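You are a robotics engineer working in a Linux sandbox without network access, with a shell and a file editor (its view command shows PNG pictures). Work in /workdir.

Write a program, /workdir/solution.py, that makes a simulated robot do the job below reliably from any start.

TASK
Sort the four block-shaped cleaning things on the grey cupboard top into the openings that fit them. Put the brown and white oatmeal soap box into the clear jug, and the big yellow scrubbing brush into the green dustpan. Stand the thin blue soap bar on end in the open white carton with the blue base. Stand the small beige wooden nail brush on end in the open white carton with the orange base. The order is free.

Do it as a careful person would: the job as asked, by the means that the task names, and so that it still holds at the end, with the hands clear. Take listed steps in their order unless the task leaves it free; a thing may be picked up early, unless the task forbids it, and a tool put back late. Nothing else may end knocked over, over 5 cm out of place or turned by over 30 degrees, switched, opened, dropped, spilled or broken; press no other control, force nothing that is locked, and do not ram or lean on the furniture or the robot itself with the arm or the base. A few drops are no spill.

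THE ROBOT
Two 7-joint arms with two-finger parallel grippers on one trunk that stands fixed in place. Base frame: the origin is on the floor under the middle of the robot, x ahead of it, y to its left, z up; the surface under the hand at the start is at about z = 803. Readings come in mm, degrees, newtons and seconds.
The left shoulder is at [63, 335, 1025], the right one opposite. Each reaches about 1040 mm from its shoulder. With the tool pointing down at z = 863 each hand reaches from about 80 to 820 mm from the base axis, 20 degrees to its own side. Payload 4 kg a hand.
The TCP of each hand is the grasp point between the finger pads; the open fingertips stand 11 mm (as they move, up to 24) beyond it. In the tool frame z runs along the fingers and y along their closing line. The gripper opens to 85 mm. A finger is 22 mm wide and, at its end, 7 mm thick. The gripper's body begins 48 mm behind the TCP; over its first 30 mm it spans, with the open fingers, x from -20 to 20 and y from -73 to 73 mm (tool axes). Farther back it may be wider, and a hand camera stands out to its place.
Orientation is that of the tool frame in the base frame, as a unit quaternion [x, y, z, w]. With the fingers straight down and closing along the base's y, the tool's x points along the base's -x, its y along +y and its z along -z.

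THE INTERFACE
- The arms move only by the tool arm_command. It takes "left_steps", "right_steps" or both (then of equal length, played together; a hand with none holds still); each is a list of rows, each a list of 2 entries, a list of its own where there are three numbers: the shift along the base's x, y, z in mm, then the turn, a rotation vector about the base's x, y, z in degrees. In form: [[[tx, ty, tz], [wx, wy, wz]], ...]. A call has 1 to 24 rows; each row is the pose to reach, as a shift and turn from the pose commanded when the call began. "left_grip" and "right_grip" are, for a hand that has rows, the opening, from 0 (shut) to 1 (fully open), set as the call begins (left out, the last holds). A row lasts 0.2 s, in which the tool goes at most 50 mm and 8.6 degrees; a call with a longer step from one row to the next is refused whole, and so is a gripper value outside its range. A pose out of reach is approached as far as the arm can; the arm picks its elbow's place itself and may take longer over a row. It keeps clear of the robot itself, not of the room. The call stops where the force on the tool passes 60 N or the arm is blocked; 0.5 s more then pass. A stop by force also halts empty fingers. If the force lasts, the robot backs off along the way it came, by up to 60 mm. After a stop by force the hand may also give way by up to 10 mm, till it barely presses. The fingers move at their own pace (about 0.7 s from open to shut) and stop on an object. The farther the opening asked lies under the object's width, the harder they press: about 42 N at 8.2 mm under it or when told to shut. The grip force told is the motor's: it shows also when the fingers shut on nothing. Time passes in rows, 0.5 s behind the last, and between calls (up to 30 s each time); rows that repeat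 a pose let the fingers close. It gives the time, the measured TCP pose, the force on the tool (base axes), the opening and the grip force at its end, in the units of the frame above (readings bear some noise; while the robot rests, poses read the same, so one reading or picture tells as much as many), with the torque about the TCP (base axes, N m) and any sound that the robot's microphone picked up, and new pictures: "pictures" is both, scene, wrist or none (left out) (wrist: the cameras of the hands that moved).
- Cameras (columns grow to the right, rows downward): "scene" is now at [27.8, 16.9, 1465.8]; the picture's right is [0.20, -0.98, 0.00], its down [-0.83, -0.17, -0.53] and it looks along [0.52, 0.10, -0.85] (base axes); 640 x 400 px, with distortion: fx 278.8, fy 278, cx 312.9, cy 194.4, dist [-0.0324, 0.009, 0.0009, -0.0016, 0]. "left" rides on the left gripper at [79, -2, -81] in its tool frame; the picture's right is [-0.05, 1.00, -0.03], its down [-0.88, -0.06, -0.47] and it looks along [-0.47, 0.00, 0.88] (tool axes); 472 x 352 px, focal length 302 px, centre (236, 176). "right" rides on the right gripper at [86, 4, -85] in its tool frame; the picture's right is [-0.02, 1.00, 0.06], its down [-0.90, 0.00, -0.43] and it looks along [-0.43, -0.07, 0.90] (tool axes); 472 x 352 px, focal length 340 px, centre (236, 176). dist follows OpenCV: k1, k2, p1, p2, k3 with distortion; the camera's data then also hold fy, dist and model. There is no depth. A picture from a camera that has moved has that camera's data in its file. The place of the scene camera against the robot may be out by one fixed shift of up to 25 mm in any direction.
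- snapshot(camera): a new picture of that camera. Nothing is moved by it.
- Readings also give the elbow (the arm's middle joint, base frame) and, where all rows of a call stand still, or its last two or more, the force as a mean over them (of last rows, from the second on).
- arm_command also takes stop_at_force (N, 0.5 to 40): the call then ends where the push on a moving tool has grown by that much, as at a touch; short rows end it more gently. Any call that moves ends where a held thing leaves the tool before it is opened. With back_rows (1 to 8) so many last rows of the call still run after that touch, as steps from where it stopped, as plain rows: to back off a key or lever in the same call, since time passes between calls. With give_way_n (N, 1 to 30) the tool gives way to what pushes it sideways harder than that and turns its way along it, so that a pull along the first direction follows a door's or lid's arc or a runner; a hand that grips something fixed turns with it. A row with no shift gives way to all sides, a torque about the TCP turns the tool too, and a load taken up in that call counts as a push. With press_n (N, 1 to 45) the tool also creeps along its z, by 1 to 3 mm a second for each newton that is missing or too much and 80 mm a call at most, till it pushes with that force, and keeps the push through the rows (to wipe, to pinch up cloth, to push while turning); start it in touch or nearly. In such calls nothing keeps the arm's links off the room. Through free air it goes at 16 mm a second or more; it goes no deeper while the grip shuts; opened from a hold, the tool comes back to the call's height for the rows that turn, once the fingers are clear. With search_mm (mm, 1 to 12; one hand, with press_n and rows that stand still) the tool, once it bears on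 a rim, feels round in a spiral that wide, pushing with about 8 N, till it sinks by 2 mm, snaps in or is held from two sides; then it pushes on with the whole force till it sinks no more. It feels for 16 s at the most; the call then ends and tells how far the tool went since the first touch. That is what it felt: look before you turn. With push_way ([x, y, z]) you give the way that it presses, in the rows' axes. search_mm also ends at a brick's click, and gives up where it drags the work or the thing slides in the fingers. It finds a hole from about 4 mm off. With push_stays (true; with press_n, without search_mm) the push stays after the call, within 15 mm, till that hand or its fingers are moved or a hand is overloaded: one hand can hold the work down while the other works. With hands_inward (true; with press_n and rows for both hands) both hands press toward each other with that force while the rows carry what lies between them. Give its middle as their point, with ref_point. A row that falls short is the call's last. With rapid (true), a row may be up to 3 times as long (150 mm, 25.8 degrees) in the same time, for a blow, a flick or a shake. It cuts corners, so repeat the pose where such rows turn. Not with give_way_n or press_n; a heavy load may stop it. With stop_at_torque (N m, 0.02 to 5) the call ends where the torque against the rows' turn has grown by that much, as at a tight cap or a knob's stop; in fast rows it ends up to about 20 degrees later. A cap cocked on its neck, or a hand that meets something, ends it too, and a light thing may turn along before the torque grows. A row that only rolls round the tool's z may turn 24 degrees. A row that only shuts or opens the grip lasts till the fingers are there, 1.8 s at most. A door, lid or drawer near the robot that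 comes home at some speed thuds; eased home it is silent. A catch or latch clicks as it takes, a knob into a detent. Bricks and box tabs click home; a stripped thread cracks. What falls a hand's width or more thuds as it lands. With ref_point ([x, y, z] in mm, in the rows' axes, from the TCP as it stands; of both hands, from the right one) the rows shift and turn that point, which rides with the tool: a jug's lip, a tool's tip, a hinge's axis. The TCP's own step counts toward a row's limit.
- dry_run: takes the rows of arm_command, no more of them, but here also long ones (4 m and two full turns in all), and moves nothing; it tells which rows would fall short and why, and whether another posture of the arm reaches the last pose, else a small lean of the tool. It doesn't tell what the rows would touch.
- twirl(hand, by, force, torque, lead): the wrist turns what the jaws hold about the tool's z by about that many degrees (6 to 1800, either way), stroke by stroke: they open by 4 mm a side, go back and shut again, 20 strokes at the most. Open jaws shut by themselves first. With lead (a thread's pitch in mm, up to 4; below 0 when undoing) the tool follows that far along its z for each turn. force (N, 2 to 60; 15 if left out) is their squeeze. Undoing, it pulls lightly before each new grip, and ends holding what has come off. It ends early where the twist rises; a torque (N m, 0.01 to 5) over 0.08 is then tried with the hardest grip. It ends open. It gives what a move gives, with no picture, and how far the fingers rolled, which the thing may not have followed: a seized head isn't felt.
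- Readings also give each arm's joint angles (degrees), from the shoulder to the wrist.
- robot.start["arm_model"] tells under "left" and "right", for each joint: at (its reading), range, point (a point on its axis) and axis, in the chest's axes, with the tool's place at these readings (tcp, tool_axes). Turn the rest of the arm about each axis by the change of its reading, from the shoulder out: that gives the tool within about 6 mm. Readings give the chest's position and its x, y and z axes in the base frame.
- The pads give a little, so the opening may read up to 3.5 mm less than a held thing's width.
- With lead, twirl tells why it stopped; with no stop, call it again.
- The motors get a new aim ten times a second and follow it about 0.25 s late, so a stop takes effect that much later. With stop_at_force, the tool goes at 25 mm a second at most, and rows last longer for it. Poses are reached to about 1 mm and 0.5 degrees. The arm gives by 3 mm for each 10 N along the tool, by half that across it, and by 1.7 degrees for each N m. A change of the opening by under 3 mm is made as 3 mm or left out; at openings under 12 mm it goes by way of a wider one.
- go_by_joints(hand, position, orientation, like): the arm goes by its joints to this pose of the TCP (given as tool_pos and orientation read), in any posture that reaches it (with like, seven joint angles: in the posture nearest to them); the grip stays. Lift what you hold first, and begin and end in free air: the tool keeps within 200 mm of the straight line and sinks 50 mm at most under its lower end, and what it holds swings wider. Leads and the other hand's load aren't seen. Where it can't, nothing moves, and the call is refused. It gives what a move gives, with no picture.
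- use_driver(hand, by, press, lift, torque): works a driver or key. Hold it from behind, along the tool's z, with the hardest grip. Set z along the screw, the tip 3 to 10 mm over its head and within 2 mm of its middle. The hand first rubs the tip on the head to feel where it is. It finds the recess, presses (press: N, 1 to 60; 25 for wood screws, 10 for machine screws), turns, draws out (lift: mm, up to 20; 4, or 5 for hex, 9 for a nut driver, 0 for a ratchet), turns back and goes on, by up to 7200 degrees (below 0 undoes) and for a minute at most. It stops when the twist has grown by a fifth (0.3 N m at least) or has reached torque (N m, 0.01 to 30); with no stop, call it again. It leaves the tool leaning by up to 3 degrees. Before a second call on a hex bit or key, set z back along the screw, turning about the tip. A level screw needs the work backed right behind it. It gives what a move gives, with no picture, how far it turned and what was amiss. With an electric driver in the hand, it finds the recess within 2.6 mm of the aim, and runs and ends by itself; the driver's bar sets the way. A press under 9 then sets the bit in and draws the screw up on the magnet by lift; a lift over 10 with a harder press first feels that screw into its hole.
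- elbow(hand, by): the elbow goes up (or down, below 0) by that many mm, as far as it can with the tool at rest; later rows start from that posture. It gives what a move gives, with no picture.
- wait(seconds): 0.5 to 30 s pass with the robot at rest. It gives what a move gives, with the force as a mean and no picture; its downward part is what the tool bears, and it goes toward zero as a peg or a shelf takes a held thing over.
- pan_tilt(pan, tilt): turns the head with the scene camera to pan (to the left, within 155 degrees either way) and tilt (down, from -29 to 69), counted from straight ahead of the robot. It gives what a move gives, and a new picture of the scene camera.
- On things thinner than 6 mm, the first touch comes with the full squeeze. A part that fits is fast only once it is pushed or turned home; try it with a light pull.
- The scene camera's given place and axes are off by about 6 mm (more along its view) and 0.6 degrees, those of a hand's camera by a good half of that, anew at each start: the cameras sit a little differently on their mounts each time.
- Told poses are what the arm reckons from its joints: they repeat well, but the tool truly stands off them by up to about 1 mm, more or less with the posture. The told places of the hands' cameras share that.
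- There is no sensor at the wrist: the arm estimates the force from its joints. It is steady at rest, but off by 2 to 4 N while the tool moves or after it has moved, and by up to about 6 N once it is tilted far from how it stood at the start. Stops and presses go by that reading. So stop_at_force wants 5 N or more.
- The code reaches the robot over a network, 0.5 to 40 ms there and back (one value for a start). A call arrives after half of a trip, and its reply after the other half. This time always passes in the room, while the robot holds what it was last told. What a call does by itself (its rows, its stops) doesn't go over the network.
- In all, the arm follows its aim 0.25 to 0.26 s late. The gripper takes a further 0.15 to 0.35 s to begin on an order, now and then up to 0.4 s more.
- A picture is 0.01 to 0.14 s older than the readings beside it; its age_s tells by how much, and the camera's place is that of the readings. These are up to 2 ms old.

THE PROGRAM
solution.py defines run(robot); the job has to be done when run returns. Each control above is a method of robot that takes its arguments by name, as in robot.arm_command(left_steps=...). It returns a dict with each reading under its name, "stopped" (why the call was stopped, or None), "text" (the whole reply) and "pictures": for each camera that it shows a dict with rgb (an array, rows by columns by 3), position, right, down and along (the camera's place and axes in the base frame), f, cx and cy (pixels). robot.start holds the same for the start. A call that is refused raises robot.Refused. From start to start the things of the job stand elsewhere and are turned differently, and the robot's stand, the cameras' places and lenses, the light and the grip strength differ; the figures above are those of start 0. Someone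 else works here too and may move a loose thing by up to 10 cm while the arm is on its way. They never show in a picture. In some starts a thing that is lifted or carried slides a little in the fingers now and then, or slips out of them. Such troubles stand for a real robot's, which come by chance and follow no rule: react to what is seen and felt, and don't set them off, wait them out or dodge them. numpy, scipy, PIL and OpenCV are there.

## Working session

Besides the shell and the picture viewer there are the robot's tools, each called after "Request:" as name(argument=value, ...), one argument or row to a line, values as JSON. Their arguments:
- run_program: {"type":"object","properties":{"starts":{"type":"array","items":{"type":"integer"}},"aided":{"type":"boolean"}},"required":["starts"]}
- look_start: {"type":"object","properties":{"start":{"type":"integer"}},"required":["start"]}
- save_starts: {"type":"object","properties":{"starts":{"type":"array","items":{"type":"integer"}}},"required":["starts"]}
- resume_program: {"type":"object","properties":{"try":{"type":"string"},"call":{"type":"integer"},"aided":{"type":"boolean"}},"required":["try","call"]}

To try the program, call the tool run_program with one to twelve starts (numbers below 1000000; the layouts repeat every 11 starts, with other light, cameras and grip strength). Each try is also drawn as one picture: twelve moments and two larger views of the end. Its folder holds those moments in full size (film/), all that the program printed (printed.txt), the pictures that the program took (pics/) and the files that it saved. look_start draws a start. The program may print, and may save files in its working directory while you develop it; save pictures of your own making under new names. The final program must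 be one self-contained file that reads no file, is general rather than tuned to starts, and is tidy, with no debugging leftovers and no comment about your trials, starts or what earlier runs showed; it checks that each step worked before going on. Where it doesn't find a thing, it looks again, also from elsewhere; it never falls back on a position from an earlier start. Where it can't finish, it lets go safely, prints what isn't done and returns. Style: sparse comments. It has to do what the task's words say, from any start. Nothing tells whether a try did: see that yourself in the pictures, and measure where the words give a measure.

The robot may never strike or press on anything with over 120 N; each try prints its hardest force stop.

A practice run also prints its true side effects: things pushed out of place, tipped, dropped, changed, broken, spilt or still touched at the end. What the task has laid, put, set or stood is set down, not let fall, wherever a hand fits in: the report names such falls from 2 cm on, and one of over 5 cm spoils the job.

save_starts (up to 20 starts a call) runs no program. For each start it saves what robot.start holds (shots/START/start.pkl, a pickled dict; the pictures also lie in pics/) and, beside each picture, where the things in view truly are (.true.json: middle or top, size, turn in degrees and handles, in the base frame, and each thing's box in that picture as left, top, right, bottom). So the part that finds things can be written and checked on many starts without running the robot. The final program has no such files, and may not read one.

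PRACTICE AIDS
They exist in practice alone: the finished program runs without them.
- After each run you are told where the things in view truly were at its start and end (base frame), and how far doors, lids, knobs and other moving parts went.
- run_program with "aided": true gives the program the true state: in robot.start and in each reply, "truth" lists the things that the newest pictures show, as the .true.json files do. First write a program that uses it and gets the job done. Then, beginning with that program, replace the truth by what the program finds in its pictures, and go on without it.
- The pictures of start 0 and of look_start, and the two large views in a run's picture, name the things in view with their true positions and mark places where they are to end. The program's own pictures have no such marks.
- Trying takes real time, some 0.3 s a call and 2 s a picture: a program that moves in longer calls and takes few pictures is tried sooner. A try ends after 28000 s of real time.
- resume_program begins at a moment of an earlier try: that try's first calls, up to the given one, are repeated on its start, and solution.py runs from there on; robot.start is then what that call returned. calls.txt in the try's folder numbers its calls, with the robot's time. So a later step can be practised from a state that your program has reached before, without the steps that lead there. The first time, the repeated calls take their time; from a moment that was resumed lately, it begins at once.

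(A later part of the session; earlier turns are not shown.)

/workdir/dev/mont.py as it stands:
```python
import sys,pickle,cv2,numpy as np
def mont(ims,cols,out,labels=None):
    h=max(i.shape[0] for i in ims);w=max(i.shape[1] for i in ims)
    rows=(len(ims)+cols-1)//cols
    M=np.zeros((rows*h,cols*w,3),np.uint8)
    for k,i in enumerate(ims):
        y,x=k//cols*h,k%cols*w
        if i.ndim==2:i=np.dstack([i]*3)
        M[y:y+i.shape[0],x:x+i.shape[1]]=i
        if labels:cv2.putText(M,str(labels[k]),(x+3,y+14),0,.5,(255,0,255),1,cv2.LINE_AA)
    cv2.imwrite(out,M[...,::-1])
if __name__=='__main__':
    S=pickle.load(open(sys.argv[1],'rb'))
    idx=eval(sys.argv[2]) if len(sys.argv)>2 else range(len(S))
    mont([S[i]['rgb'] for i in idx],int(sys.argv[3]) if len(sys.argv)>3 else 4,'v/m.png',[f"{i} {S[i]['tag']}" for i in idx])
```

```bash
cd /workdir && cat src/g_plan.py src/h_job.py; cat build.py; cat dev/log.py; cat lg
```

```text
# ---------------------------------------------------------------- planning

APPROACH = 165
HOVER = 162
END_DEPTH = {SOAP: 20, NAIL: 19, BAR: 17}
SET_DOWN_COST = 14


def grip_at(point, approach, closing, width, depth, lean):
    """Tool pose whose fingers enter a thing at this point and go this deep, leaning in the plane of the pads."""
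    pose = shift(*point)
    pose[:3, :3] = np.transpose([np.cross(closing, approach), closing, approach])
    return pose @ turn(y=lean) @ shift(z=depth - fingertip(width))


def end_grips(name, thing):
    length, _, thickness = thing.shape.handle[1] * thing.scale
    return [((lean / 22) ** 2, grip_at((-length / 2, 0, 0), (1, 0, 0), UP, thickness, END_DEPTH[name], lean))
            for lean in (0, -10, 10, -20, 20, -30, 30, -40, 40)]


def top_grips(thing):
    """Ways to take a lying thing from above: (cost, tool pose in its frame, opening)."""
    middle, size = thing.shape.handle * thing.scale
    up = thing.pose[2, :3]
    tall = np.abs(up).argmax()
    down = -np.sign(up[tall]) * np.eye(3)[tall]
    floor = (thing.shape.corners @ up).min() * thing.scale + 1.3
    depth = min(12, size[tall] / 2)
    for across, along in itertools.permutations({0, 1, 2} - {tall}):
        width = size[across]
        if width > 70:
            continue
        tips = grid((-11, 11), (-width / 2 - 7, width / 2 + 7), [fingertip(width)])
        offsets = [offset for offset in (0, -10, 10, -20, 20, -30, 30) if abs(offset) <= max(0, size[along] / 2 - 9)]
        for sense, offset, lean, roll in itertools.product((1, -1), offsets, range(-48, 49, 12), (0, -9, 9, -18, 18, -26, 26)):
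            point = middle + down * (depth - size[tall] / 2) + offset * np.eye(3)[along]
            rolled = turn(*roll * np.eye(3)[along])[:3, :3]
            grip = grip_at(point, rolled @ down, sense * rolled[:, across], width, 12, lean)
            lift = max(0, floor - (apply(grip, tips) @ up).min())
            grip = grip @ shift(z=-lift / max(0.3, -grip[:3, 2] @ up))
            bite = min((apply(grip, tips[side::2] * (1, width / (width + 14), 1)) - middle).dot(down).max() for side in (0, 1))
            if bite > min(0, 14 - size[tall] / 2):
                cost = (lean / 24) ** 2 + abs(roll) / 4 + (offset / 14) ** 2
                slant = 24 * np.tan(np.radians(abs(roll)))
                yield cost, grip, min(OPEN, width + slant + 18)
                yield cost + 1, grip, min(OPEN, width + slant + 9)


def passable(load, grip):
    """The like grips by which the other hand can take a load, those farthest from the holding hand first."""
    holder = hand_at(inverse(load.pose), span(load))
    width = span(load.moved(inverse(grip))) + 20
    choices = []
    for mirror in (np.eye(4), turn(x=180), turn(y=180), turn(z=180)):
        taker = hand_at(mirror @ grip, width)
        if taker.pose[:3, 2] @ holder.pose[:3, 2] < 0.2 and holder.clearance(swept(taker.skin, -30 * taker.pose[:3, 2])) > 4:
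            choices.append(taker.pose)
    return sorted(choices, key=lambda pose: -np.linalg.norm(apply(pose, (0, 0, -100)) - holder.world((50, 0, -100))))


class Planner(Watcher):
    """Chooses hands, grips and places by their cost: infinite for what cannot be done."""

    def lowering(self, arm, load, pose, name, goal):
        """Cost of lowering a load to this pose; the heights above it at which that begins and has to end."""
        tool, container = pose @ inverse(load.pose), self.things.get(goal)
        start = min(HOVER, container.shape.high[2] + 14) if goal in (BLUE, ORANGE, JUG) else HOVER
        cost, end = arm.strain(tool, shift(z=start) @ tool), 0
        if np.isinf(cost):
            return cost, start, end
        hand, item = hand_at(tool, span(load) + 4).skin, load.moved(pose).skin
        if container:
            fingers = hand[hand[:, 2] < container.corners[:, 2].max() + 5]
            end = next((z + 2 for z in range(90, -1, -2) if container.clearance(fingers + UP * z, 3) < 1.5), 0)
            play = container.clearance(item + UP * 20)
            if play < 1.5 or end > (70 if container.shape is CARTON else 16):
                return np.inf, start, end
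            cost += end / 12 + max(0, end - 44) / 2 + 0.7 * max(0, 6 - play)
        way = swept(np.r_[hand, item] + UP * end, UP * (start - end))
        room = min(clearance(way, self.fixtures + self.besides(name, goal)), self.cupboard.clearance(hand + UP * 16))
        return cost + tightness(room), start, end

    def plan_stow(self, arm, load, name):
        """Cost and pose, in its container, for a load held like this."""
        goal = GOALS[name]
        container = self.things[goal]
        rest = min(load.shape.rests if goal == PAN else ON_END, key=lambda way: (way @ inverse(load.pose))[2, 2])
        if (rest @ inverse(load.pose))[2, 2] > -0.6:
            return np.inf, None
        rest = shift(z=container.shape.hollow.low[2]) @ resting(load.shape, rest, load.scale)
        if goal == PAN:
            options = [(abs(np.cos(np.radians(yaw))) + abs(x - 42) / 15 + abs(y) / 15, shift(x, y) @ turn(z=yaw) @ rest)
                       for yaw in range(0, 360, 15) for x in (20, 42, 62) for y in (0, -20, 20)]
        else:
            # Set across the carton's corners, the thin bar has no room to fall over.
            options = [(4 * np.cos(np.radians(2 * yaw)) ** 2 * (name == BAR), turn(z=yaw) @ rest)
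                       for yaw in np.arange(0, 360, 22.5 if goal == JUG else 7.5)]
        return cheapest(options, lambda spot: self.lowering(arm, load, container.pose @ spot, name, goal)[0])

    def plan_set_down(self, arm, name):
        """Pose on a free part of the cupboard that both hands reach."""
        load = arm.load
        rest = min(load.shape.rests, key=lambda way: (way @ inverse(load.pose))[2, 2])
        options = []
        for spot in self.cupboard.world(grid(np.arange(-140, 81, 20), np.arange(-320, 321, 20), [0])):
            room = min([thing.clearance([spot + 2 * UP, spot + 40 * UP], 110) for thing in self.besides(name)], default=110)
            if room > 35:
                cost = (110 - room) / 6 + np.linalg.norm(spot[:2] - (400, 0)) / 40
                options += [(cost, shift(*spot) @ turn(z=yaw) @ resting(load.shape, rest, load.scale))
                            for yaw in range(0, 360, 45)]
        return cheapest(options, lambda pose: self.lowering(arm, load, pose, name, None)[0]
                        + gap(arm.held().pose, pose)[1] / 180)

    def plan_end_grip(self, arm, name, thing):
        if name not in END_DEPTH:
            return np.inf, None
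        return cheapest(end_grips(name, thing), lambda grip: self.plan_stow(arm, thing.moved(inverse(grip)), name)[0])

    def plan_meeting(self, giver, grips):
        """Pose of the load, and the taker's grip, at which both hands are at ease."""
        taker, holding, spot = self.other(giver), inverse(giver.load.pose), self.meeting_place()
        options = []
        for rank, grip in enumerate(grips):
            aligned = turn(*swing(unit(grip[:3, 2] - holding[:3, 2]), (0, giver.side, 0)))
            for pitch, roll, rise in itertools.product(range(0, 360, 15), (0, -20, 20), (0, 40)):
                pose = shift(*spot + UP * rise) @ turn(x=roll) @ turn(y=pitch) @ aligned
                level = 2 + (pose @ grip)[2, 2] + (pose @ holding)[2, 2]
                options.append((rank // 2 + 2 * level + abs(roll) / 20 + rise / 30, pose, grip))

        def effort(pose, grip):
            stands = [(arm, pose @ tool @ shift(z=back)) for arm, tool in ((giver, holding), (taker, grip)) for back in (0, -100)]
            cost = sum(arm.strain(tool) for arm, tool in stands) / 2
            if np.isinf(cost):
                return cost
            points = np.concatenate([hand_at(tool, 60).skin for _, tool in stands])
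            return cost + tightness(clearance(points, self.surroundings()) - 10)

        return cheapest(options, effort)[1]

    def reaching(self, arm, name, grip, width):
        """Cost of reaching for a lying thing with this grip, and of lifting it out."""
        thing = self.things[name]
        hand = hand_at(thing.pose @ grip, width)
        back = -hand.pose[:3, 2]
        cost = arm.strain(hand.pose, hand.pose @ shift(z=-APPROACH))
        obstacles = self.fixtures + self.besides(name)
        if np.isinf(cost) or back[2] < 0.5 or clearance(hand.skin, obstacles + [thing]) < 1.5:
            return np.inf
        if clearance(swept(thing.skin + 5 * back, APPROACH * back), obstacles) < min(4, clearance(thing.skin, obstacles) - 1):
            return np.inf
        return cost + tightness(clearance(swept(hand.skin, APPROACH * back), obstacles))

    def plan_pick(self, name):
        """The arm, grip and opening from which the rest of the way is easiest."""
        thing = self.things[name]
        passes = {arm: self.plan_end_grip(self.other(arm), name, thing) for arm in self.arms}
        least = min(cost for cost, _ in passes.values()) if name in END_DEPTH else 0
        if np.isinf(least):
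            raise Trouble(f"no hand can get it into the {GOALS[name]}")
        handicap = {arm: min(SET_DOWN_COST, cost - least) * (name in END_DEPTH) for arm, (cost, _) in passes.items()}

        def effort(arm, grip, width):
            cost = self.reaching(arm, name, grip, width)
            if np.isinf(cost):
                return cost
            load, end_grip = squared(thing.moved(inverse(grip))), passes[arm][1]
            if end_grip and passable(load, end_grip[0]):
                return cost
            return cost + np.clip(self.plan_stow(arm, load, name)[0] - least, 0, SET_DOWN_COST) - handicap[arm]

        choice = cheapest([(cost + handicap[arm], arm, grip, width)
                           for cost, grip, width in top_grips(thing) for arm in self.arms], effort)[1]
        if not choice:
            raise Trouble("there is no room for the fingers around it")
        return choice


# ---------------------------------------------------------------- the job

class Sorter(Planner):
    def close_on(self, arm, thing):
        """Shuts the fingers on a thing; returns it as a load, or None if they have not got it."""
        load = squared(thing.moved(inverse(arm.pose) @ thing.pose))
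        self.grip(arm, span(load) - 10)
        return load if -5.5 < arm.width - span(load) < 4 else None

    def pick(self, name):
        arm, grip, width = self.plan_pick(name)
        self.park(self.other(arm))
        above = self.things[name].pose @ grip @ shift(z=-APPROACH)
        self.travel(arm, above, width)
        try:
            for back in (60, 0):
                self.recheck(self.look(arm), name)
                if np.isinf(self.reaching(arm, name, grip, width - 2)):
                    raise Trouble("the way to it is no longer clear")
                short = self.feel(arm, self.things[name].pose @ grip @ shift(z=-back), 8)
                if short > 4:
                    raise Trouble(f"the hand stopped {short:.0f} mm short of it")
            arm.load = self.close_on(arm, self.things[name])
            if not arm.load:
                closed_at = arm.width
                self.grip(arm, width)
                raise Trouble(f"the fingers closed to {closed_at:.0f} mm, which is not its width")
            del self.things[name]
        finally:
            self.withdraw(arm, -above[:3, 2] * gap(arm.pose, above)[0])
        return arm

    def hand_over(self, giver, pose, grip):
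        taker = self.other(giver)
        width = span(giver.load.moved(inverse(grip))) + 20
        self.park(taker)
        self.travel(giver, pose @ inverse(giver.load.pose))
        self.travel(taker, pose @ grip @ shift(z=-100), width)
        if np.isinf(self.measure(giver, self.look(giver, taker))):
            raise Trouble("it cannot be made out in the fingers")
        if not any(np.allclose(grip, choice) for choice in passable(giver.load, grip)):
            return
        target = giver.held().pose @ grip
        self.travel(taker, target @ shift(z=-50))
        load = self.feel(taker, target, 8) < 4 and self.close_on(taker, giver.held())
        if not load:
            self.grip(taker, width)
            self.withdraw(taker, -100 * target[:3, 2])
            self.inspect(giver)
            return
        opening = span(giver.load) + 18
        taker.load, giver.load = load, None
        self.grip(giver, opening)
        self.withdraw(giver, -110 * giver.pose[:3, 2])
        self.inspect(taker)

    def lower(self, arm, name, goal, pose):
        """Lowers the load from above this pose and lets go; tells whether it got down."""
        cost, start, end = self.lowering(arm, arm.load, pose, name, goal)
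        if np.isinf(cost):
            return False
        tool = pose @ inverse(arm.load.pose)
        self.feel(arm, shift(z=start - 4) @ tool, 8)
        self.feel(arm, shift(z=end or -4) @ tool, 6)
        height = arm.pose[2, 3] - tool[2, 3]
        down = height < max(end + 5, 14) and np.linalg.norm((arm.pose - tool)[:2, 3]) < 4
        if down:
            thing, width, arm.load = arm.load.moved(pose), span(arm.load), None
            if goal not in (BLUE, ORANGE):
                self.things[name] = thing
            if goal:
                self.done.add(name)
            self.grip(arm, width + (4 if goal in (BLUE, JUG) else 12))
        self.withdraw(arm, UP * (start - height))
        return down

    def stow(self, arm, name, spot):
        goal = GOALS[name]
        self.park(self.other(arm))
        pose = self.things[goal].pose @ spot
        start = self.lowering(arm, arm.load, pose, name, goal)[1]
        self.travel(arm, shift(z=start) @ pose @ inverse(arm.load.pose))
        views, load = self.look(arm), arm.load
        if self.measure(arm, views) > 3 and goal != PAN:
            self.inspect(arm)
            return
        if goal != PAN:
            arm.load = load
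        self.recheck(views, goal)
        if self.lower(arm, name, goal, self.things[goal].pose @ spot):
            self.check_stowed(arm, name)
        else:
            self.inspect(arm)
            raise Trouble(f"it did not go into the {goal}")

    def check_stowed(self, arm, name):
        goal = GOALS[name]
        views = self.peek_into(arm, self.things.get(name, self.things[goal]).position * (1, 1, 0)
                               + UP * (self.cupboard.position[2] + 120))
        if views:
            self.recheck(views, goal)
            if name in self.things:
                self.recheck(views, name)

    def set_down(self, arm, name):
        self.park(self.other(arm))
        choice = self.plan_set_down(arm, name)[1]
        if not choice:
            raise Trouble("there is no free place to set it down")
        self.travel(arm, shift(z=HOVER) @ choice[0] @ inverse(arm.load.pose))
        if not self.lower(arm, name, None, choice[0]):
            raise Trouble("it could not be set down")

    def sort(self, name):
        for _ in range(7):
            missing = {name, GOALS[name]} - self.things.keys() - ({name} if self.in_hand(name) else set())
            if missing:
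                raise Trouble(f"the {missing.pop()} is not to be seen")
            arm = self.in_hand(name) or self.pick(name)
            spot = self.plan_stow(arm, arm.load, name)[1]
            if spot:
                self.stow(arm, name, *spot)
            else:
                grip = self.plan_end_grip(self.other(arm), name, arm.load)[1]
                meeting = grip and self.plan_meeting(arm, passable(arm.load, *grip))
                if meeting:
                    self.hand_over(arm, *meeting)
                else:
                    self.set_down(arm, name)
            if name in self.done:
                return
        raise Trouble("it keeps needing a new grip")

    def attempt(self, subject, step, *arguments):
        try:
            step(*arguments)
        except Trouble as trouble:
            print(f"{subject}: {trouble}")
            self.unsure = True

    def work(self):
        self.attempt("survey", self.survey, SHAPES)
        for _ in range(3):
            for name in GOALS:
                for _ in range(4):
                    if self.unsure:
                        self.attempt("survey", self.survey, (name, GOALS[name]))
                    if name not in self.done and not self.unsure:
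                        self.attempt(name, self.sort, name)
                if self.in_hand(name):
                    self.attempt(name, self.set_down, self.in_hand(name), name)
            self.attempt("survey", self.survey, GOALS.values())
            if len(self.done) == len(GOALS):
                break


def run(robot):
    sorter = Sorter(robot)
    sorter.work()
    for name, goal in GOALS.items():
        print(f"The {name} is in the {goal}." if name in sorter.done else f"NOT DONE: the {name} is not in the {goal}.")
import glob,sys
parts=[open(f).read().strip('\n') for f in sorted(glob.glob('/workdir/src/*.py'))]+[open('/workdir/dev/'+f+'.py').read().strip('\n') for f in sys.argv[1:]]
open('/workdir/solution.py','w').write('\n\n\n'.join(parts)+'\n')
import pickle, traceback, time
_run = run
def run(robot):
    f = open('log.txt', 'w'); shots = []; S = {'t': 0, 'truth': None, 'depth': 0, 'all': robot.start.get('truth')}
    np.set_printoptions(precision=1, suppress=True, linewidth=220)
    def L(*a): print(f"{S['t']:6.1f}", *a, file=f, flush=True)
    TN = {PAN: 'dustpan', JUG: 'measuring jug', BLUE: 'light bulb box', ORANGE: 'light bulb box'}
    def nm(th): return next((n for n, s in SHAPES.items() if s is th.shape), '?')
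    def err(th, R=np.eye(3)):
        n = nm(th); c = th.world({JUG: (14, 0, 72.5), BLUE: (0, 2.3, 59), PAN: (0, 0, 32)}.get(n, (0, 0, 0)))
        T = [t for v in shots[::-1] if v['t'] == shots[-1]['t'] for t in v['truth'] or [] if t['name'] == TN.get(n, n)]
        if not T: return ''
        t = min(T, key=lambda t: np.linalg.norm(c - t['centre']))
        return f"err{(c - t['centre']) @ R} tilt {t['tilt']}/{np.degrees(np.arccos(np.clip(th.pose[2, 2], -1, 1))):.0f}"
    call = Rig.call
    def _call(s, control, **a):
        def spy(**k):
            r = getattr(robot, control)(**k); S['t'] = r['t']
            h = a.get('hand') or next((h for h in SIDE if h + '_steps' in a), None)
            if h: L('  .', control[:5], h[0], len(a.get(h + '_steps', [])), {k: round(v, 2) for k, v in a.items() if isinstance(v, (int, float))}, np.round(r[h + '_tool_pos']), 'w', r[h + '_grip_width'], 'F', np.round(r[h + '_contact_force']), 'q', np.round(r[h + '_joint angles']).astype(int), ('STOP ' + r['stopped']) if r['stopped'] else '', *[f'{k}={v}' for k, v in r.items() if not k.startswith(('left', 'right', 'chest', 'head')) and k not in ('t', 'text', 'pictures', 'stopped', 'truth')])
            return r
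        class R: Refused = robot.Refused
        setattr(R, control, spy); s.robot = R
        try: return call(s, control, **a)
        finally: s.robot = robot
    Rig.call = _call
    def _picture(s, camera):
        r = robot.snapshot(camera=camera); p = dict(r['pictures'][camera])
        shots.append(dict(p, cam=camera, truth=r.get('truth'), t=S['t'], tag=f"{camera} {S['t']}")); return p
    Rig.picture = _picture
    look = Rig.look
    def _look(s, *a, **k):
        V = look(s, *a, **k)
        for i, v in enumerate(V):
            v.n = len(shots) - len(V) + i
            shots[v.n].update(parts=[p.astype('f4') for p in v.robot_parts], things={n: (t.pose, t.scale) for n, t in s.things.items()}, held={nm(a.load): (a.held().pose, a.load.scale) for a in s.arms if a.load}, arms={a.hand: (a.pose, a.width) for a in s.arms})
        S['s'] = s
        return V
    Rig.look = _look
    def wrap(name, after=None):
        g = getattr(Sorter, name)
        def w(s, *a, **k):
            tag = ' '.join(x.hand if isinstance(x, Arm) else x if isinstance(x, str) else f'v{x[0].n}-{x[-1].n}' if isinstance(x, list) and x and isinstance(x[0], View) else '' for x in a)
            if not after: L(name, tag)
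            try: r = g(s, *a, **k)
            except Trouble as e: L('TROUBLE in', name, tag, e); raise
            if after: L(name, tag, after(s, r, *a))
            return r
        setattr(Sorter, name, w)
    for n in ('pick', 'hand_over', 'stow', 'set_down', 'survey', 'inspect', 'lower'): wrap(n)
    G = globals(); fit0 = fit; fits = []
    def _fit(th, *a, **k):
        r = fit0(th, *a, **k); fits.append((nm(r)[:6], r.score, r.support, r.strays(th))); return r
    G['fit'] = _fit
    rc = Sorter.recheck
    def _rc(s, views, name, *a, **k):
        fits.clear()
        try: return rc(s, views, name, *a, **k)
        finally: L('recheck', name, f'v{views[0].n}', err(s.things[name]) if name in s.things else '', ' | '.join(f'{n} {sc:.2f} n{su} d{d:.1f}' for n, sc, su, d in fits))
    Sorter.recheck = _rc
    wrap('measure', lambda s, r, arm, *a: f'moved {r:.1f} score {fit0(arm.held(), a[0], (), IN_GRIP, arm.pose, (2,)).score:.2f} at {arm.load.position} {err(arm.held(), arm.pose[:3, :3])}')
    wrap('take_stock', lambda s, r, *a: ' | '.join(f'{n[:6]} {t.score:.2f} {np.round(t.position)}' + (f' sc{t.scale:.2f}' if t.scale != 1 else '') + (f' tilt{np.degrees(np.arccos(t.pose[2, 2])):.0f}' if t.pose[2, 2] < .9999 else '') for n, t in s.things.items()))
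    wrap('plan_pick', lambda s, r, n: f'{r[0].hand} lean/roll {np.degrees(np.arcsin((s.things[n].pose @ r[1])[2, :2]))} at {r[1][:3, 3]} w {r[2]:.0f} cost {s.reaching(r[0], n, *r[1:]):.1f}')
    try: _run(robot)
    except Exception: L(traceback.format_exc()); print(traceback.format_exc()[-600:])
    finally:
        s = S['s']; pickle.dump(shots, open('shots.pkl', 'wb')); pickle.dump(({c: m.__dict__ for c, m in s.mounts.items()}, s.cupboard and s.cupboard.pose), open('state.pkl', 'wb'))
#!/bin/bash
# lg dir from to [all]
awk -v a=${2:-0} -v b=${3:-99999} '$1>=a && $1<=b' /workdir/runs/$1/log.txt | sed -E 's/(left|right) joints allow.*//; s/  */ /g; s/stop_at_force/saf/; s/the force on the tool changed by as much as was asked.*/touch/' | if [ -z "$4" ]; then grep -v -E '^ ?[0-9.]+ \. ' ; else cat; fi | uniq | cut -c1-${W:-190}
```

```bash
cd /workdir && ./lg 007_start0 0 420
```

```text
 0.0 survey 
 60.8 take_stock v1-11 dustpa 0.59 [509. 374. 804.] | scrubb 0.70 [360. 221. 846.] | blue c 0.61 [ 437. -212. 804.] | orange 0.64 [320. 71. 804.] | blue s 0.83 [548. -45. 809.] | nail b 0.81
 60.8 pick scrubbing brush
 60.8 plan_pick scrubbing brush left lean/roll [0. 0.] at [-5. 0. 43.1] w 44 cost 0.0
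 83.3 recheck scrubbing brush v12 err[0.5 0.4 1.1] tilt 0/0 scrubb 0.74 n176 d1.4 | dustpa 0.73 n291 d0.4 | blue c 0.59 n264 d1.8 | soap b 0.54 n157 d0.5 | jug 0.50 n120 d12.3
 89.7 recheck scrubbing brush v14 err[0.4 0.3 1.1] tilt 0/0 scrubb 0.81 n183 d0.3 | dustpa 0.64 n231 d1.5 | blue c 0.64 n134 d1.7 | soap b 0.51 n189 d0.9 | jug 0.49 n120 d12.0
 97.8 stow left scrubbing brush 
 102.0 measure left v16-17 moved 4.7 score 0.73 at [-6.4 0.3 43.9] err[-0.6 0.1 0.7] tilt 1/3
 102.0 recheck dustpan v16 err[ 0.1 -0.4 1.1] tilt 0/0 dustpa 0.71 n469 d1.2
 102.0 lower left scrubbing brush dustpan 
 119.7 recheck dustpan v18 err[ 0.1 -0.2 1.1] tilt 0/0 dustpa 0.70 n524 d0.8
 119.7 recheck scrubbing brush v18 err[-1.2 0.2 1.1] tilt 0/0 scrubb 0.88 n178 d1.3 | dustpa 0.70 n524 d0.0
 119.7 pick soap box
 119.7 plan_pick soap box right lean/roll [ 0. -9.] at [10. -1. 11.] w 84 cost 0.3
 133.2 recheck soap box v20 err[ 0.5 -0.2 1.1] tilt 0/0 soap b 0.51 n281 d2.4 | blue c 0.58 n170 d2.1 | blue s 0.79 n59 d3.0 | jug 0.52 n295 d3.3
 139.5 recheck soap box v22 err[ 0.2 -0.6 1.1] tilt 0/0 soap b 0.45 n342 d0.7 | blue c 0.62 n87 d1.5 | blue s 0.66 n27 d3.5 | jug 0.41 n93 d1.7
 147.8 hand_over right 
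 163.6 measure right v24-26 moved 3.9 score 0.34 at [-10.8 -1. 13. ] err[-1.4 -1.1 1.7] tilt 46/45
 173.3 inspect left
 178.6 measure left v27-29 moved 3.1 score 0.54 at [-0.8 -0.7 51.5] err[-0.3 -0.6 0.4] tilt 45/45
 178.6 stow left soap box 
 189.7 measure left v30-31 moved 7.0 score 0.68 at [-4.6 -0.1 55.8] err[-3.4 0.1 4.4] tilt 90/90
 189.7 inspect left
 200.9 measure left v32-34 moved 6.9 score 0.57 at [-1.5 -0.8 50.5] err[-1.5 -0.6 -1. ] tilt 45/45
 200.9 stow left soap box 
 212.8 measure left v35-36 moved 7.0 score 0.70 at [-4.6 -0.3 55.6] err[-3.8 -0.2 4.5] tilt 91/90
 212.8 inspect left
 225.4 measure left v37-39 moved 7.1 score 0.58 at [-1.3 -1. 50.3] err[-1.3 -0.4 -1.1] tilt 45/45
 225.4 stow left soap box 
 237.2 measure left v40-41 moved 7.2 score 0.69 at [-4.8 -0.2 55.4] err[-4.2 0.2 3.8] tilt 91/91
 237.2 inspect left
 249.8 measure left v42-44 moved 7.1 score 0.58 at [-1.5 -1. 50.3] err[-1.2 -0.6 -1.4] tilt 45/45
 249.8 stow left soap box 
 261.5 measure left v45-46 moved 7.3 score 0.69 at [-5.2 -0.1 55.6] err[-3.7 0.2 4.5] tilt 91/91
 261.5 inspect left
 274.2 measure left v47-49 moved 7.7 score 0.57 at [-1.4 -0.9 50.3] err[-1.5 -0.1 -1. ] tilt 45/44
 274.2 stow left soap box 
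 284.6 measure left v50-51 moved 7.2 score 0.68 at [-4.7 -0.1 55.3] err[-4. 0.3 3.4] tilt 91/91
 284.6 inspect left
 295.9 measure left v52-54 moved 6.9 score 0.58 at [-1.6 -0.9 50.4] err[-1.7 -1.2 -1.3] tilt 45/45
 295.9 stow left soap box 
 306.3 measure left v55-56 moved 6.1 score 0.69 at [-4.5 -0.4 55. ] err[-3.1 0.3 3.7] tilt 91/91
 306.3 inspect left
 317.6 measure left v57-59 moved 6.2 score 0.58 at [-1.5 -0.9 50.2] err[-1.5 -1. -1.2] tilt 45/45
 317.6 survey 
 374.5 take_stock v60-70 dustpa 0.62 [509. 374. 804.] | blue c 0.58 [ 437. -212. 804.] | orange 0.62 [320. 71. 804.] | blue s 0.84 [548. -45. 809.] | nail b 0.78 [ 339. -256. 821.] | scrubb 
 374.5 stow left soap box 
 381.8 measure left v71-72 moved 7.5 score 0.68 at [-4.9 -0.2 55.8] err[-4. -0.2 4.5] tilt 90/91
 381.8 inspect left
 394.4 measure left v73-75 moved 7.4 score 0.58 at [-1.4 -0.9 50.5] err[-1.5 -0.9 -1.6] tilt 45/45
 394.4 stow left soap box 
 406.2 measure left v76-77 moved 7.5 score 0.69 at [-5.1 -0. 55.8] err[-3.3 0.2 4.3] tilt 90/90
 406.2 inspect left
 418.9 measure left v78-80 moved 7.6 score 0.57 at [-1.5 -0.9 50.4] err[-1. -0.3 -1. ] tilt 45/45
 418.9 stow left soap box 
```

```bash
cd /workdir && cat dev/off.py dev/show.py dev/fake.py; ls runs; du -sh runs; df -h . | tail -1
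```

```text
import sys,glob,pickle,time,os
sys.path.insert(0,'/workdir/dev')
from mont import mont
for _f in sorted(glob.glob('/workdir/src/*.py')): exec(compile(open(_f).read(),_f,'exec'))
np.set_printoptions(precision=1,suppress=True,linewidth=200)
def toolpose(st,h):
    T=shift(*st[h+'_tool_pos']);T[:3,:3]=Rotation.from_quat(st[h+'_orientation']).as_matrix();return T
def loadrun(d):
    S=pickle.load(open(d+'/shots.pkl','rb'))
    M={c:Mount() for c in ('left','right','scene')}
    V=[]
    for p in S:
        c=p['cam']
        parts=[] if c=='scene' else [apply(toolpose(p['state'],c),b) for b in finger_blocks(p['state'][c+'_grip_width'])]
        v=View(c,p,M[c],parts)
        v.tag=p['tag'];v.truth=p['truth'];v.state=p['state'];V.append(v)
    return V,M
def loadcal(d,cal=None):
    V,M=loadrun(d);f=(cal or d)+'/cal.pkl'
    if not os.path.exists(f):
        calibrate([v for v in V if v.tag!='sill'],shift(480,50,800),M);pickle.dump({c:m.__dict__ for c,m in M.items()},open(f,'wb'))
    for c,x in pickle.load(open(f,'rb')).items():M[c].__dict__.update(x)
    return V
def rect(v,T,a,b,res,gridstep=0):
    xs=np.arange(a,-a,-res);ys=np.arange(b,-b,-res)
    im=sample(v.rgb,v.project(apply(T,grid(xs,ys,[0]))).reshape(len(xs),len(ys),2)).copy()
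    if gridstep:
        g=gridstep
        for x in np.arange(-(a//g)*g,a,g):
            for y in np.arange(-(b//g)*g,b,g):
                cv2.circle(im,(int(round((b-y)/res)),int(round((a-x)/res))),2 if x==0 and y==0 else 1,(255,0,0) if x%(5*g) or y%(5*g) else (0,255,255),-1)
    return im
def tpose(t):
    T=shift(*t['centre'])@turn(z=t['yaw'])
    if t['name'] in('dustpan','measuring jug','light bulb box'):T[2,3]=t['foot_top_z'][0]
    if t['name']=='measuring jug':T=T@shift(-14)
    return T
TN={PAN:'dustpan',JUG:'measuring jug',BLUE:'light bulb box',ORANGE:'light bulb box',BAR:BAR,NAIL:NAIL,SOAP:SOAP,SCRUBBER:SCRUBBER}
def terr(name,th,truth):
    c=[tpose(t) for t in truth if t['name']==TN[name]]
    if not c:return None
    T=min(c,key=lambda T:gap(T,th.pose)[0]);D=inverse(T)@th.pose;p=180 if name in(NAIL,BAR) else 360
    if th.shape is CARTON:D=D@shift(0,2.3)
    return np.r_[D[:3,3],(heading(D)+p/2)%p-p/2]
def draw(v,things,k=1,crop=None):
    im=cv2.resize(v.rgb,None,fx=k,fy=k,interpolation=cv2.INTER_CUBIC)
    m=cv2.resize(v.map('free'),None,fx=k,fy=k,interpolation=cv2.INTER_NEAREST)==0
    im[m]=im[m]*.7+np.array([0,0,60])
    for th in things:
        for cue,pts,px,n in outline(v,th,unhidden(v,th,[o for o in things if o is not th and o.shape is not CUPBOARD])):
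            for p in px: cv2.circle(im,tuple(np.round((p+.5)*k-.5).astype(int)),0 if k<2 else 1,(255,0,0) if cue!='plain' else (255,0,255),-1)
    if crop is not None:
        c=(v.project(np.array(crop[0]))+.5)*k;r=crop[1]
        im=cv2.getRectSubPix(im,(r,r),(float(np.clip(round(c[0]),0,im.shape[1]-1))+.5,float(np.clip(round(c[1]),0,im.shape[0]-1))+.5))
    return im
def loadlog(d):
    S=pickle.load(open(d+'/shots.pkl','rb'));ms,top=pickle.load(open(d+'/state.pkl','rb'))
    M={c:Mount() for c in ms}
    for c in ms:M[c].__dict__.update(ms[c])
    V=[]
    for p in S:
        v=View(p['cam'],p,M[p['cam']],p.get('parts',[]));v.truth=p['truth'];v.tag=p['tag'];v.arms=p.get('arms')
        v.things={n:Thing(SHAPES[n],*x) for n,x in p.get('things',{}).items()};v.held={n:Thing(SHAPES[n],*x) for n,x in p.get('held',{}).items()};V.append(v)
    return V,top
exec(open('/workdir/dev/off.py').read())
ims=[];a=sys.argv[3:]
for d,idx in zip(a[::2],a[1::2]):
    V,top=loadlog('/workdir/runs/'+d)
    for i in eval(idx):
        v=V[i];im=draw(v,list(v.things.values())+list(v.held.values()),float(sys.argv[2])*(472/640 if v.camera=='scene' else 1))
        cv2.putText(im,f'{d[9:]} {i} {v.tag}',(4,16),0,.55,(255,0,255),1);ims.append(im)
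mont(ims,int(sys.argv[1]),'/workdir/v/m.png')
# kinematic stand-in for the robot: planning only
exec(open('/workdir/dev/off.py').read())
ST=pickle.load(open('/workdir/shots/0/start.pkl','rb'))
class FR:
    start=ST
    class Refused(Exception):pass
class Fake(Sorter):
    def __init__(s,top,poses):
        super().__init__(FR);s.set_cupboard(Thing(CUPBOARD,top));s.calibrated=True;s.unsure=False
        s.things={n:Thing(SHAPES[n],p) for n,p in poses.items()};s.log=[];s.rows=0
        for a in s.arms:a.pose=a.parking
    def call(s,*a,**k):return {}
    def look(s,*a,**k):return [1]
    def play(s,arm,path,**o):arm.pose=path[-1];arm.elbow=np.array([0,0,2000.]);s.rows+=len(path)+3.5;return False
    def grip(s,arm,w):arm.width=w;s.rows+=7
    def close_on(s,arm,thing):
        l=squared(thing.moved(inverse(arm.pose)@thing.pose));arm.width=span(l);return l
    def recheck(s,*a):pass
    def take_stock(s,*a):pass
    def measure(s,*a):return 0
    def check_stowed(s,arm,name):
        v=s.peek_into(arm,s.things[GOALS[name]].position+UP*120)
        if not v:s.log.append('NOPEEK')
    def plan_pick(s,name):
        t=time.time();a,g,w=super().plan_pick(name);T=s.things[name].pose@g
        s.log.append(f'{name[:4]}:{a.hand[0]} ln{np.degrees(np.arcsin(T[2,0])):.0f} rl{np.degrees(np.arcsin(T[2,1])):.0f} c{s.reaching(a,name,g,w):.1f} ({time.time()-t:.0f}s)');return a,g,w
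    def lower(s,arm,name,goal,pose):
        c,a,b=s.lowering(arm,arm.load,pose,name,goal);T=pose@inverse(arm.load.pose)
        s.log.append(f'{"SETDOWN" if not goal else ">"}{arm.hand[0]} ln{np.degrees(np.arcsin(T[2,0])):.0f} c{c:.1f} f{b};');return super().lower(arm,name,goal,pose)
def trial(top,poses,tag):
    f=Fake(top,poses);t=time.time()
    for n in list(GOALS)*2:
        if n in f.done:continue
        try:f.sort(n)
        except Trouble as e:
            f.log.append(f'TROUBLE {n} {e};')
            if f.in_hand(n):break
    print(tag,'OK' if len(f.done)==4 else 'FAIL',f'{time.time()-t:.0f}s cpu {f.rows/5:.0f}s',' '.join(f.log),flush=True);return f
if __name__=='__main__' and len(sys.argv)>1 and sys.argv[0].endswith('fake.py'):
    for k in eval(sys.argv[1]):trial(*pickle.load(open(f'/workdir/dev/layout{k}.pkl','rb')),k)
002_start9
003_start0
004_start11
005_start11
006_start0
006_start1
006_start10
006_start11
006_start2
006_start3
006_start4
006_start5
006_start6
006_start7
006_start8
006_start9
007_start0
850M	runs
/dev/vda        252G  2.3G   79G   3% /
```

```bash
cd /workdir && export OMP_NUM_THREADS=1 OPENBLAS_NUM_THREADS=1 && python dev/show.py 3 1.3 007_start0 "[24,25,26,27,28,29,30,31]"; ./lg 007_start0 | grep -n -E "pick|hand_over" | head -20
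```

```text
3: 60.8 pick scrubbing brush
4: 60.8 plan_pick scrubbing brush left lean/roll [0. 0.] at [-5. 0. 43.1] w 44 cost 0.0
13: 119.7 pick soap box
14: 119.7 plan_pick soap box right lean/roll [ 0. -9.] at [10. -1. 11.] w 84 cost 0.3
17: 147.8 hand_over right 
139:1033.3 pick nail brush
140:1033.3 plan_pick nail brush left lean/roll [12. 0.] at [-2.2 0. 15.4] w 54 cost 0.3
143:1060.4 hand_over left 
152:1116.9 pick blue soap bar
153:1116.9 plan_pick blue soap bar left lean/roll [0. 0.] at [ 0. 0. 18.6] w 61 cost 0.1
156:1147.4 hand_over left 
217:1517.8 pick soap box
218:1517.8 plan_pick soap box right lean/roll [-0. 0.] at [-40.1 0. 0. ] w 80 cost 0.0
221:1546.2 hand_over right 
345:2475.1 pick soap box
346:2475.1 plan_pick soap box right lean/roll [0. 0.] at [40.1 0. 0. ] w 80 cost 0.0
349:2505.3 hand_over right 
```

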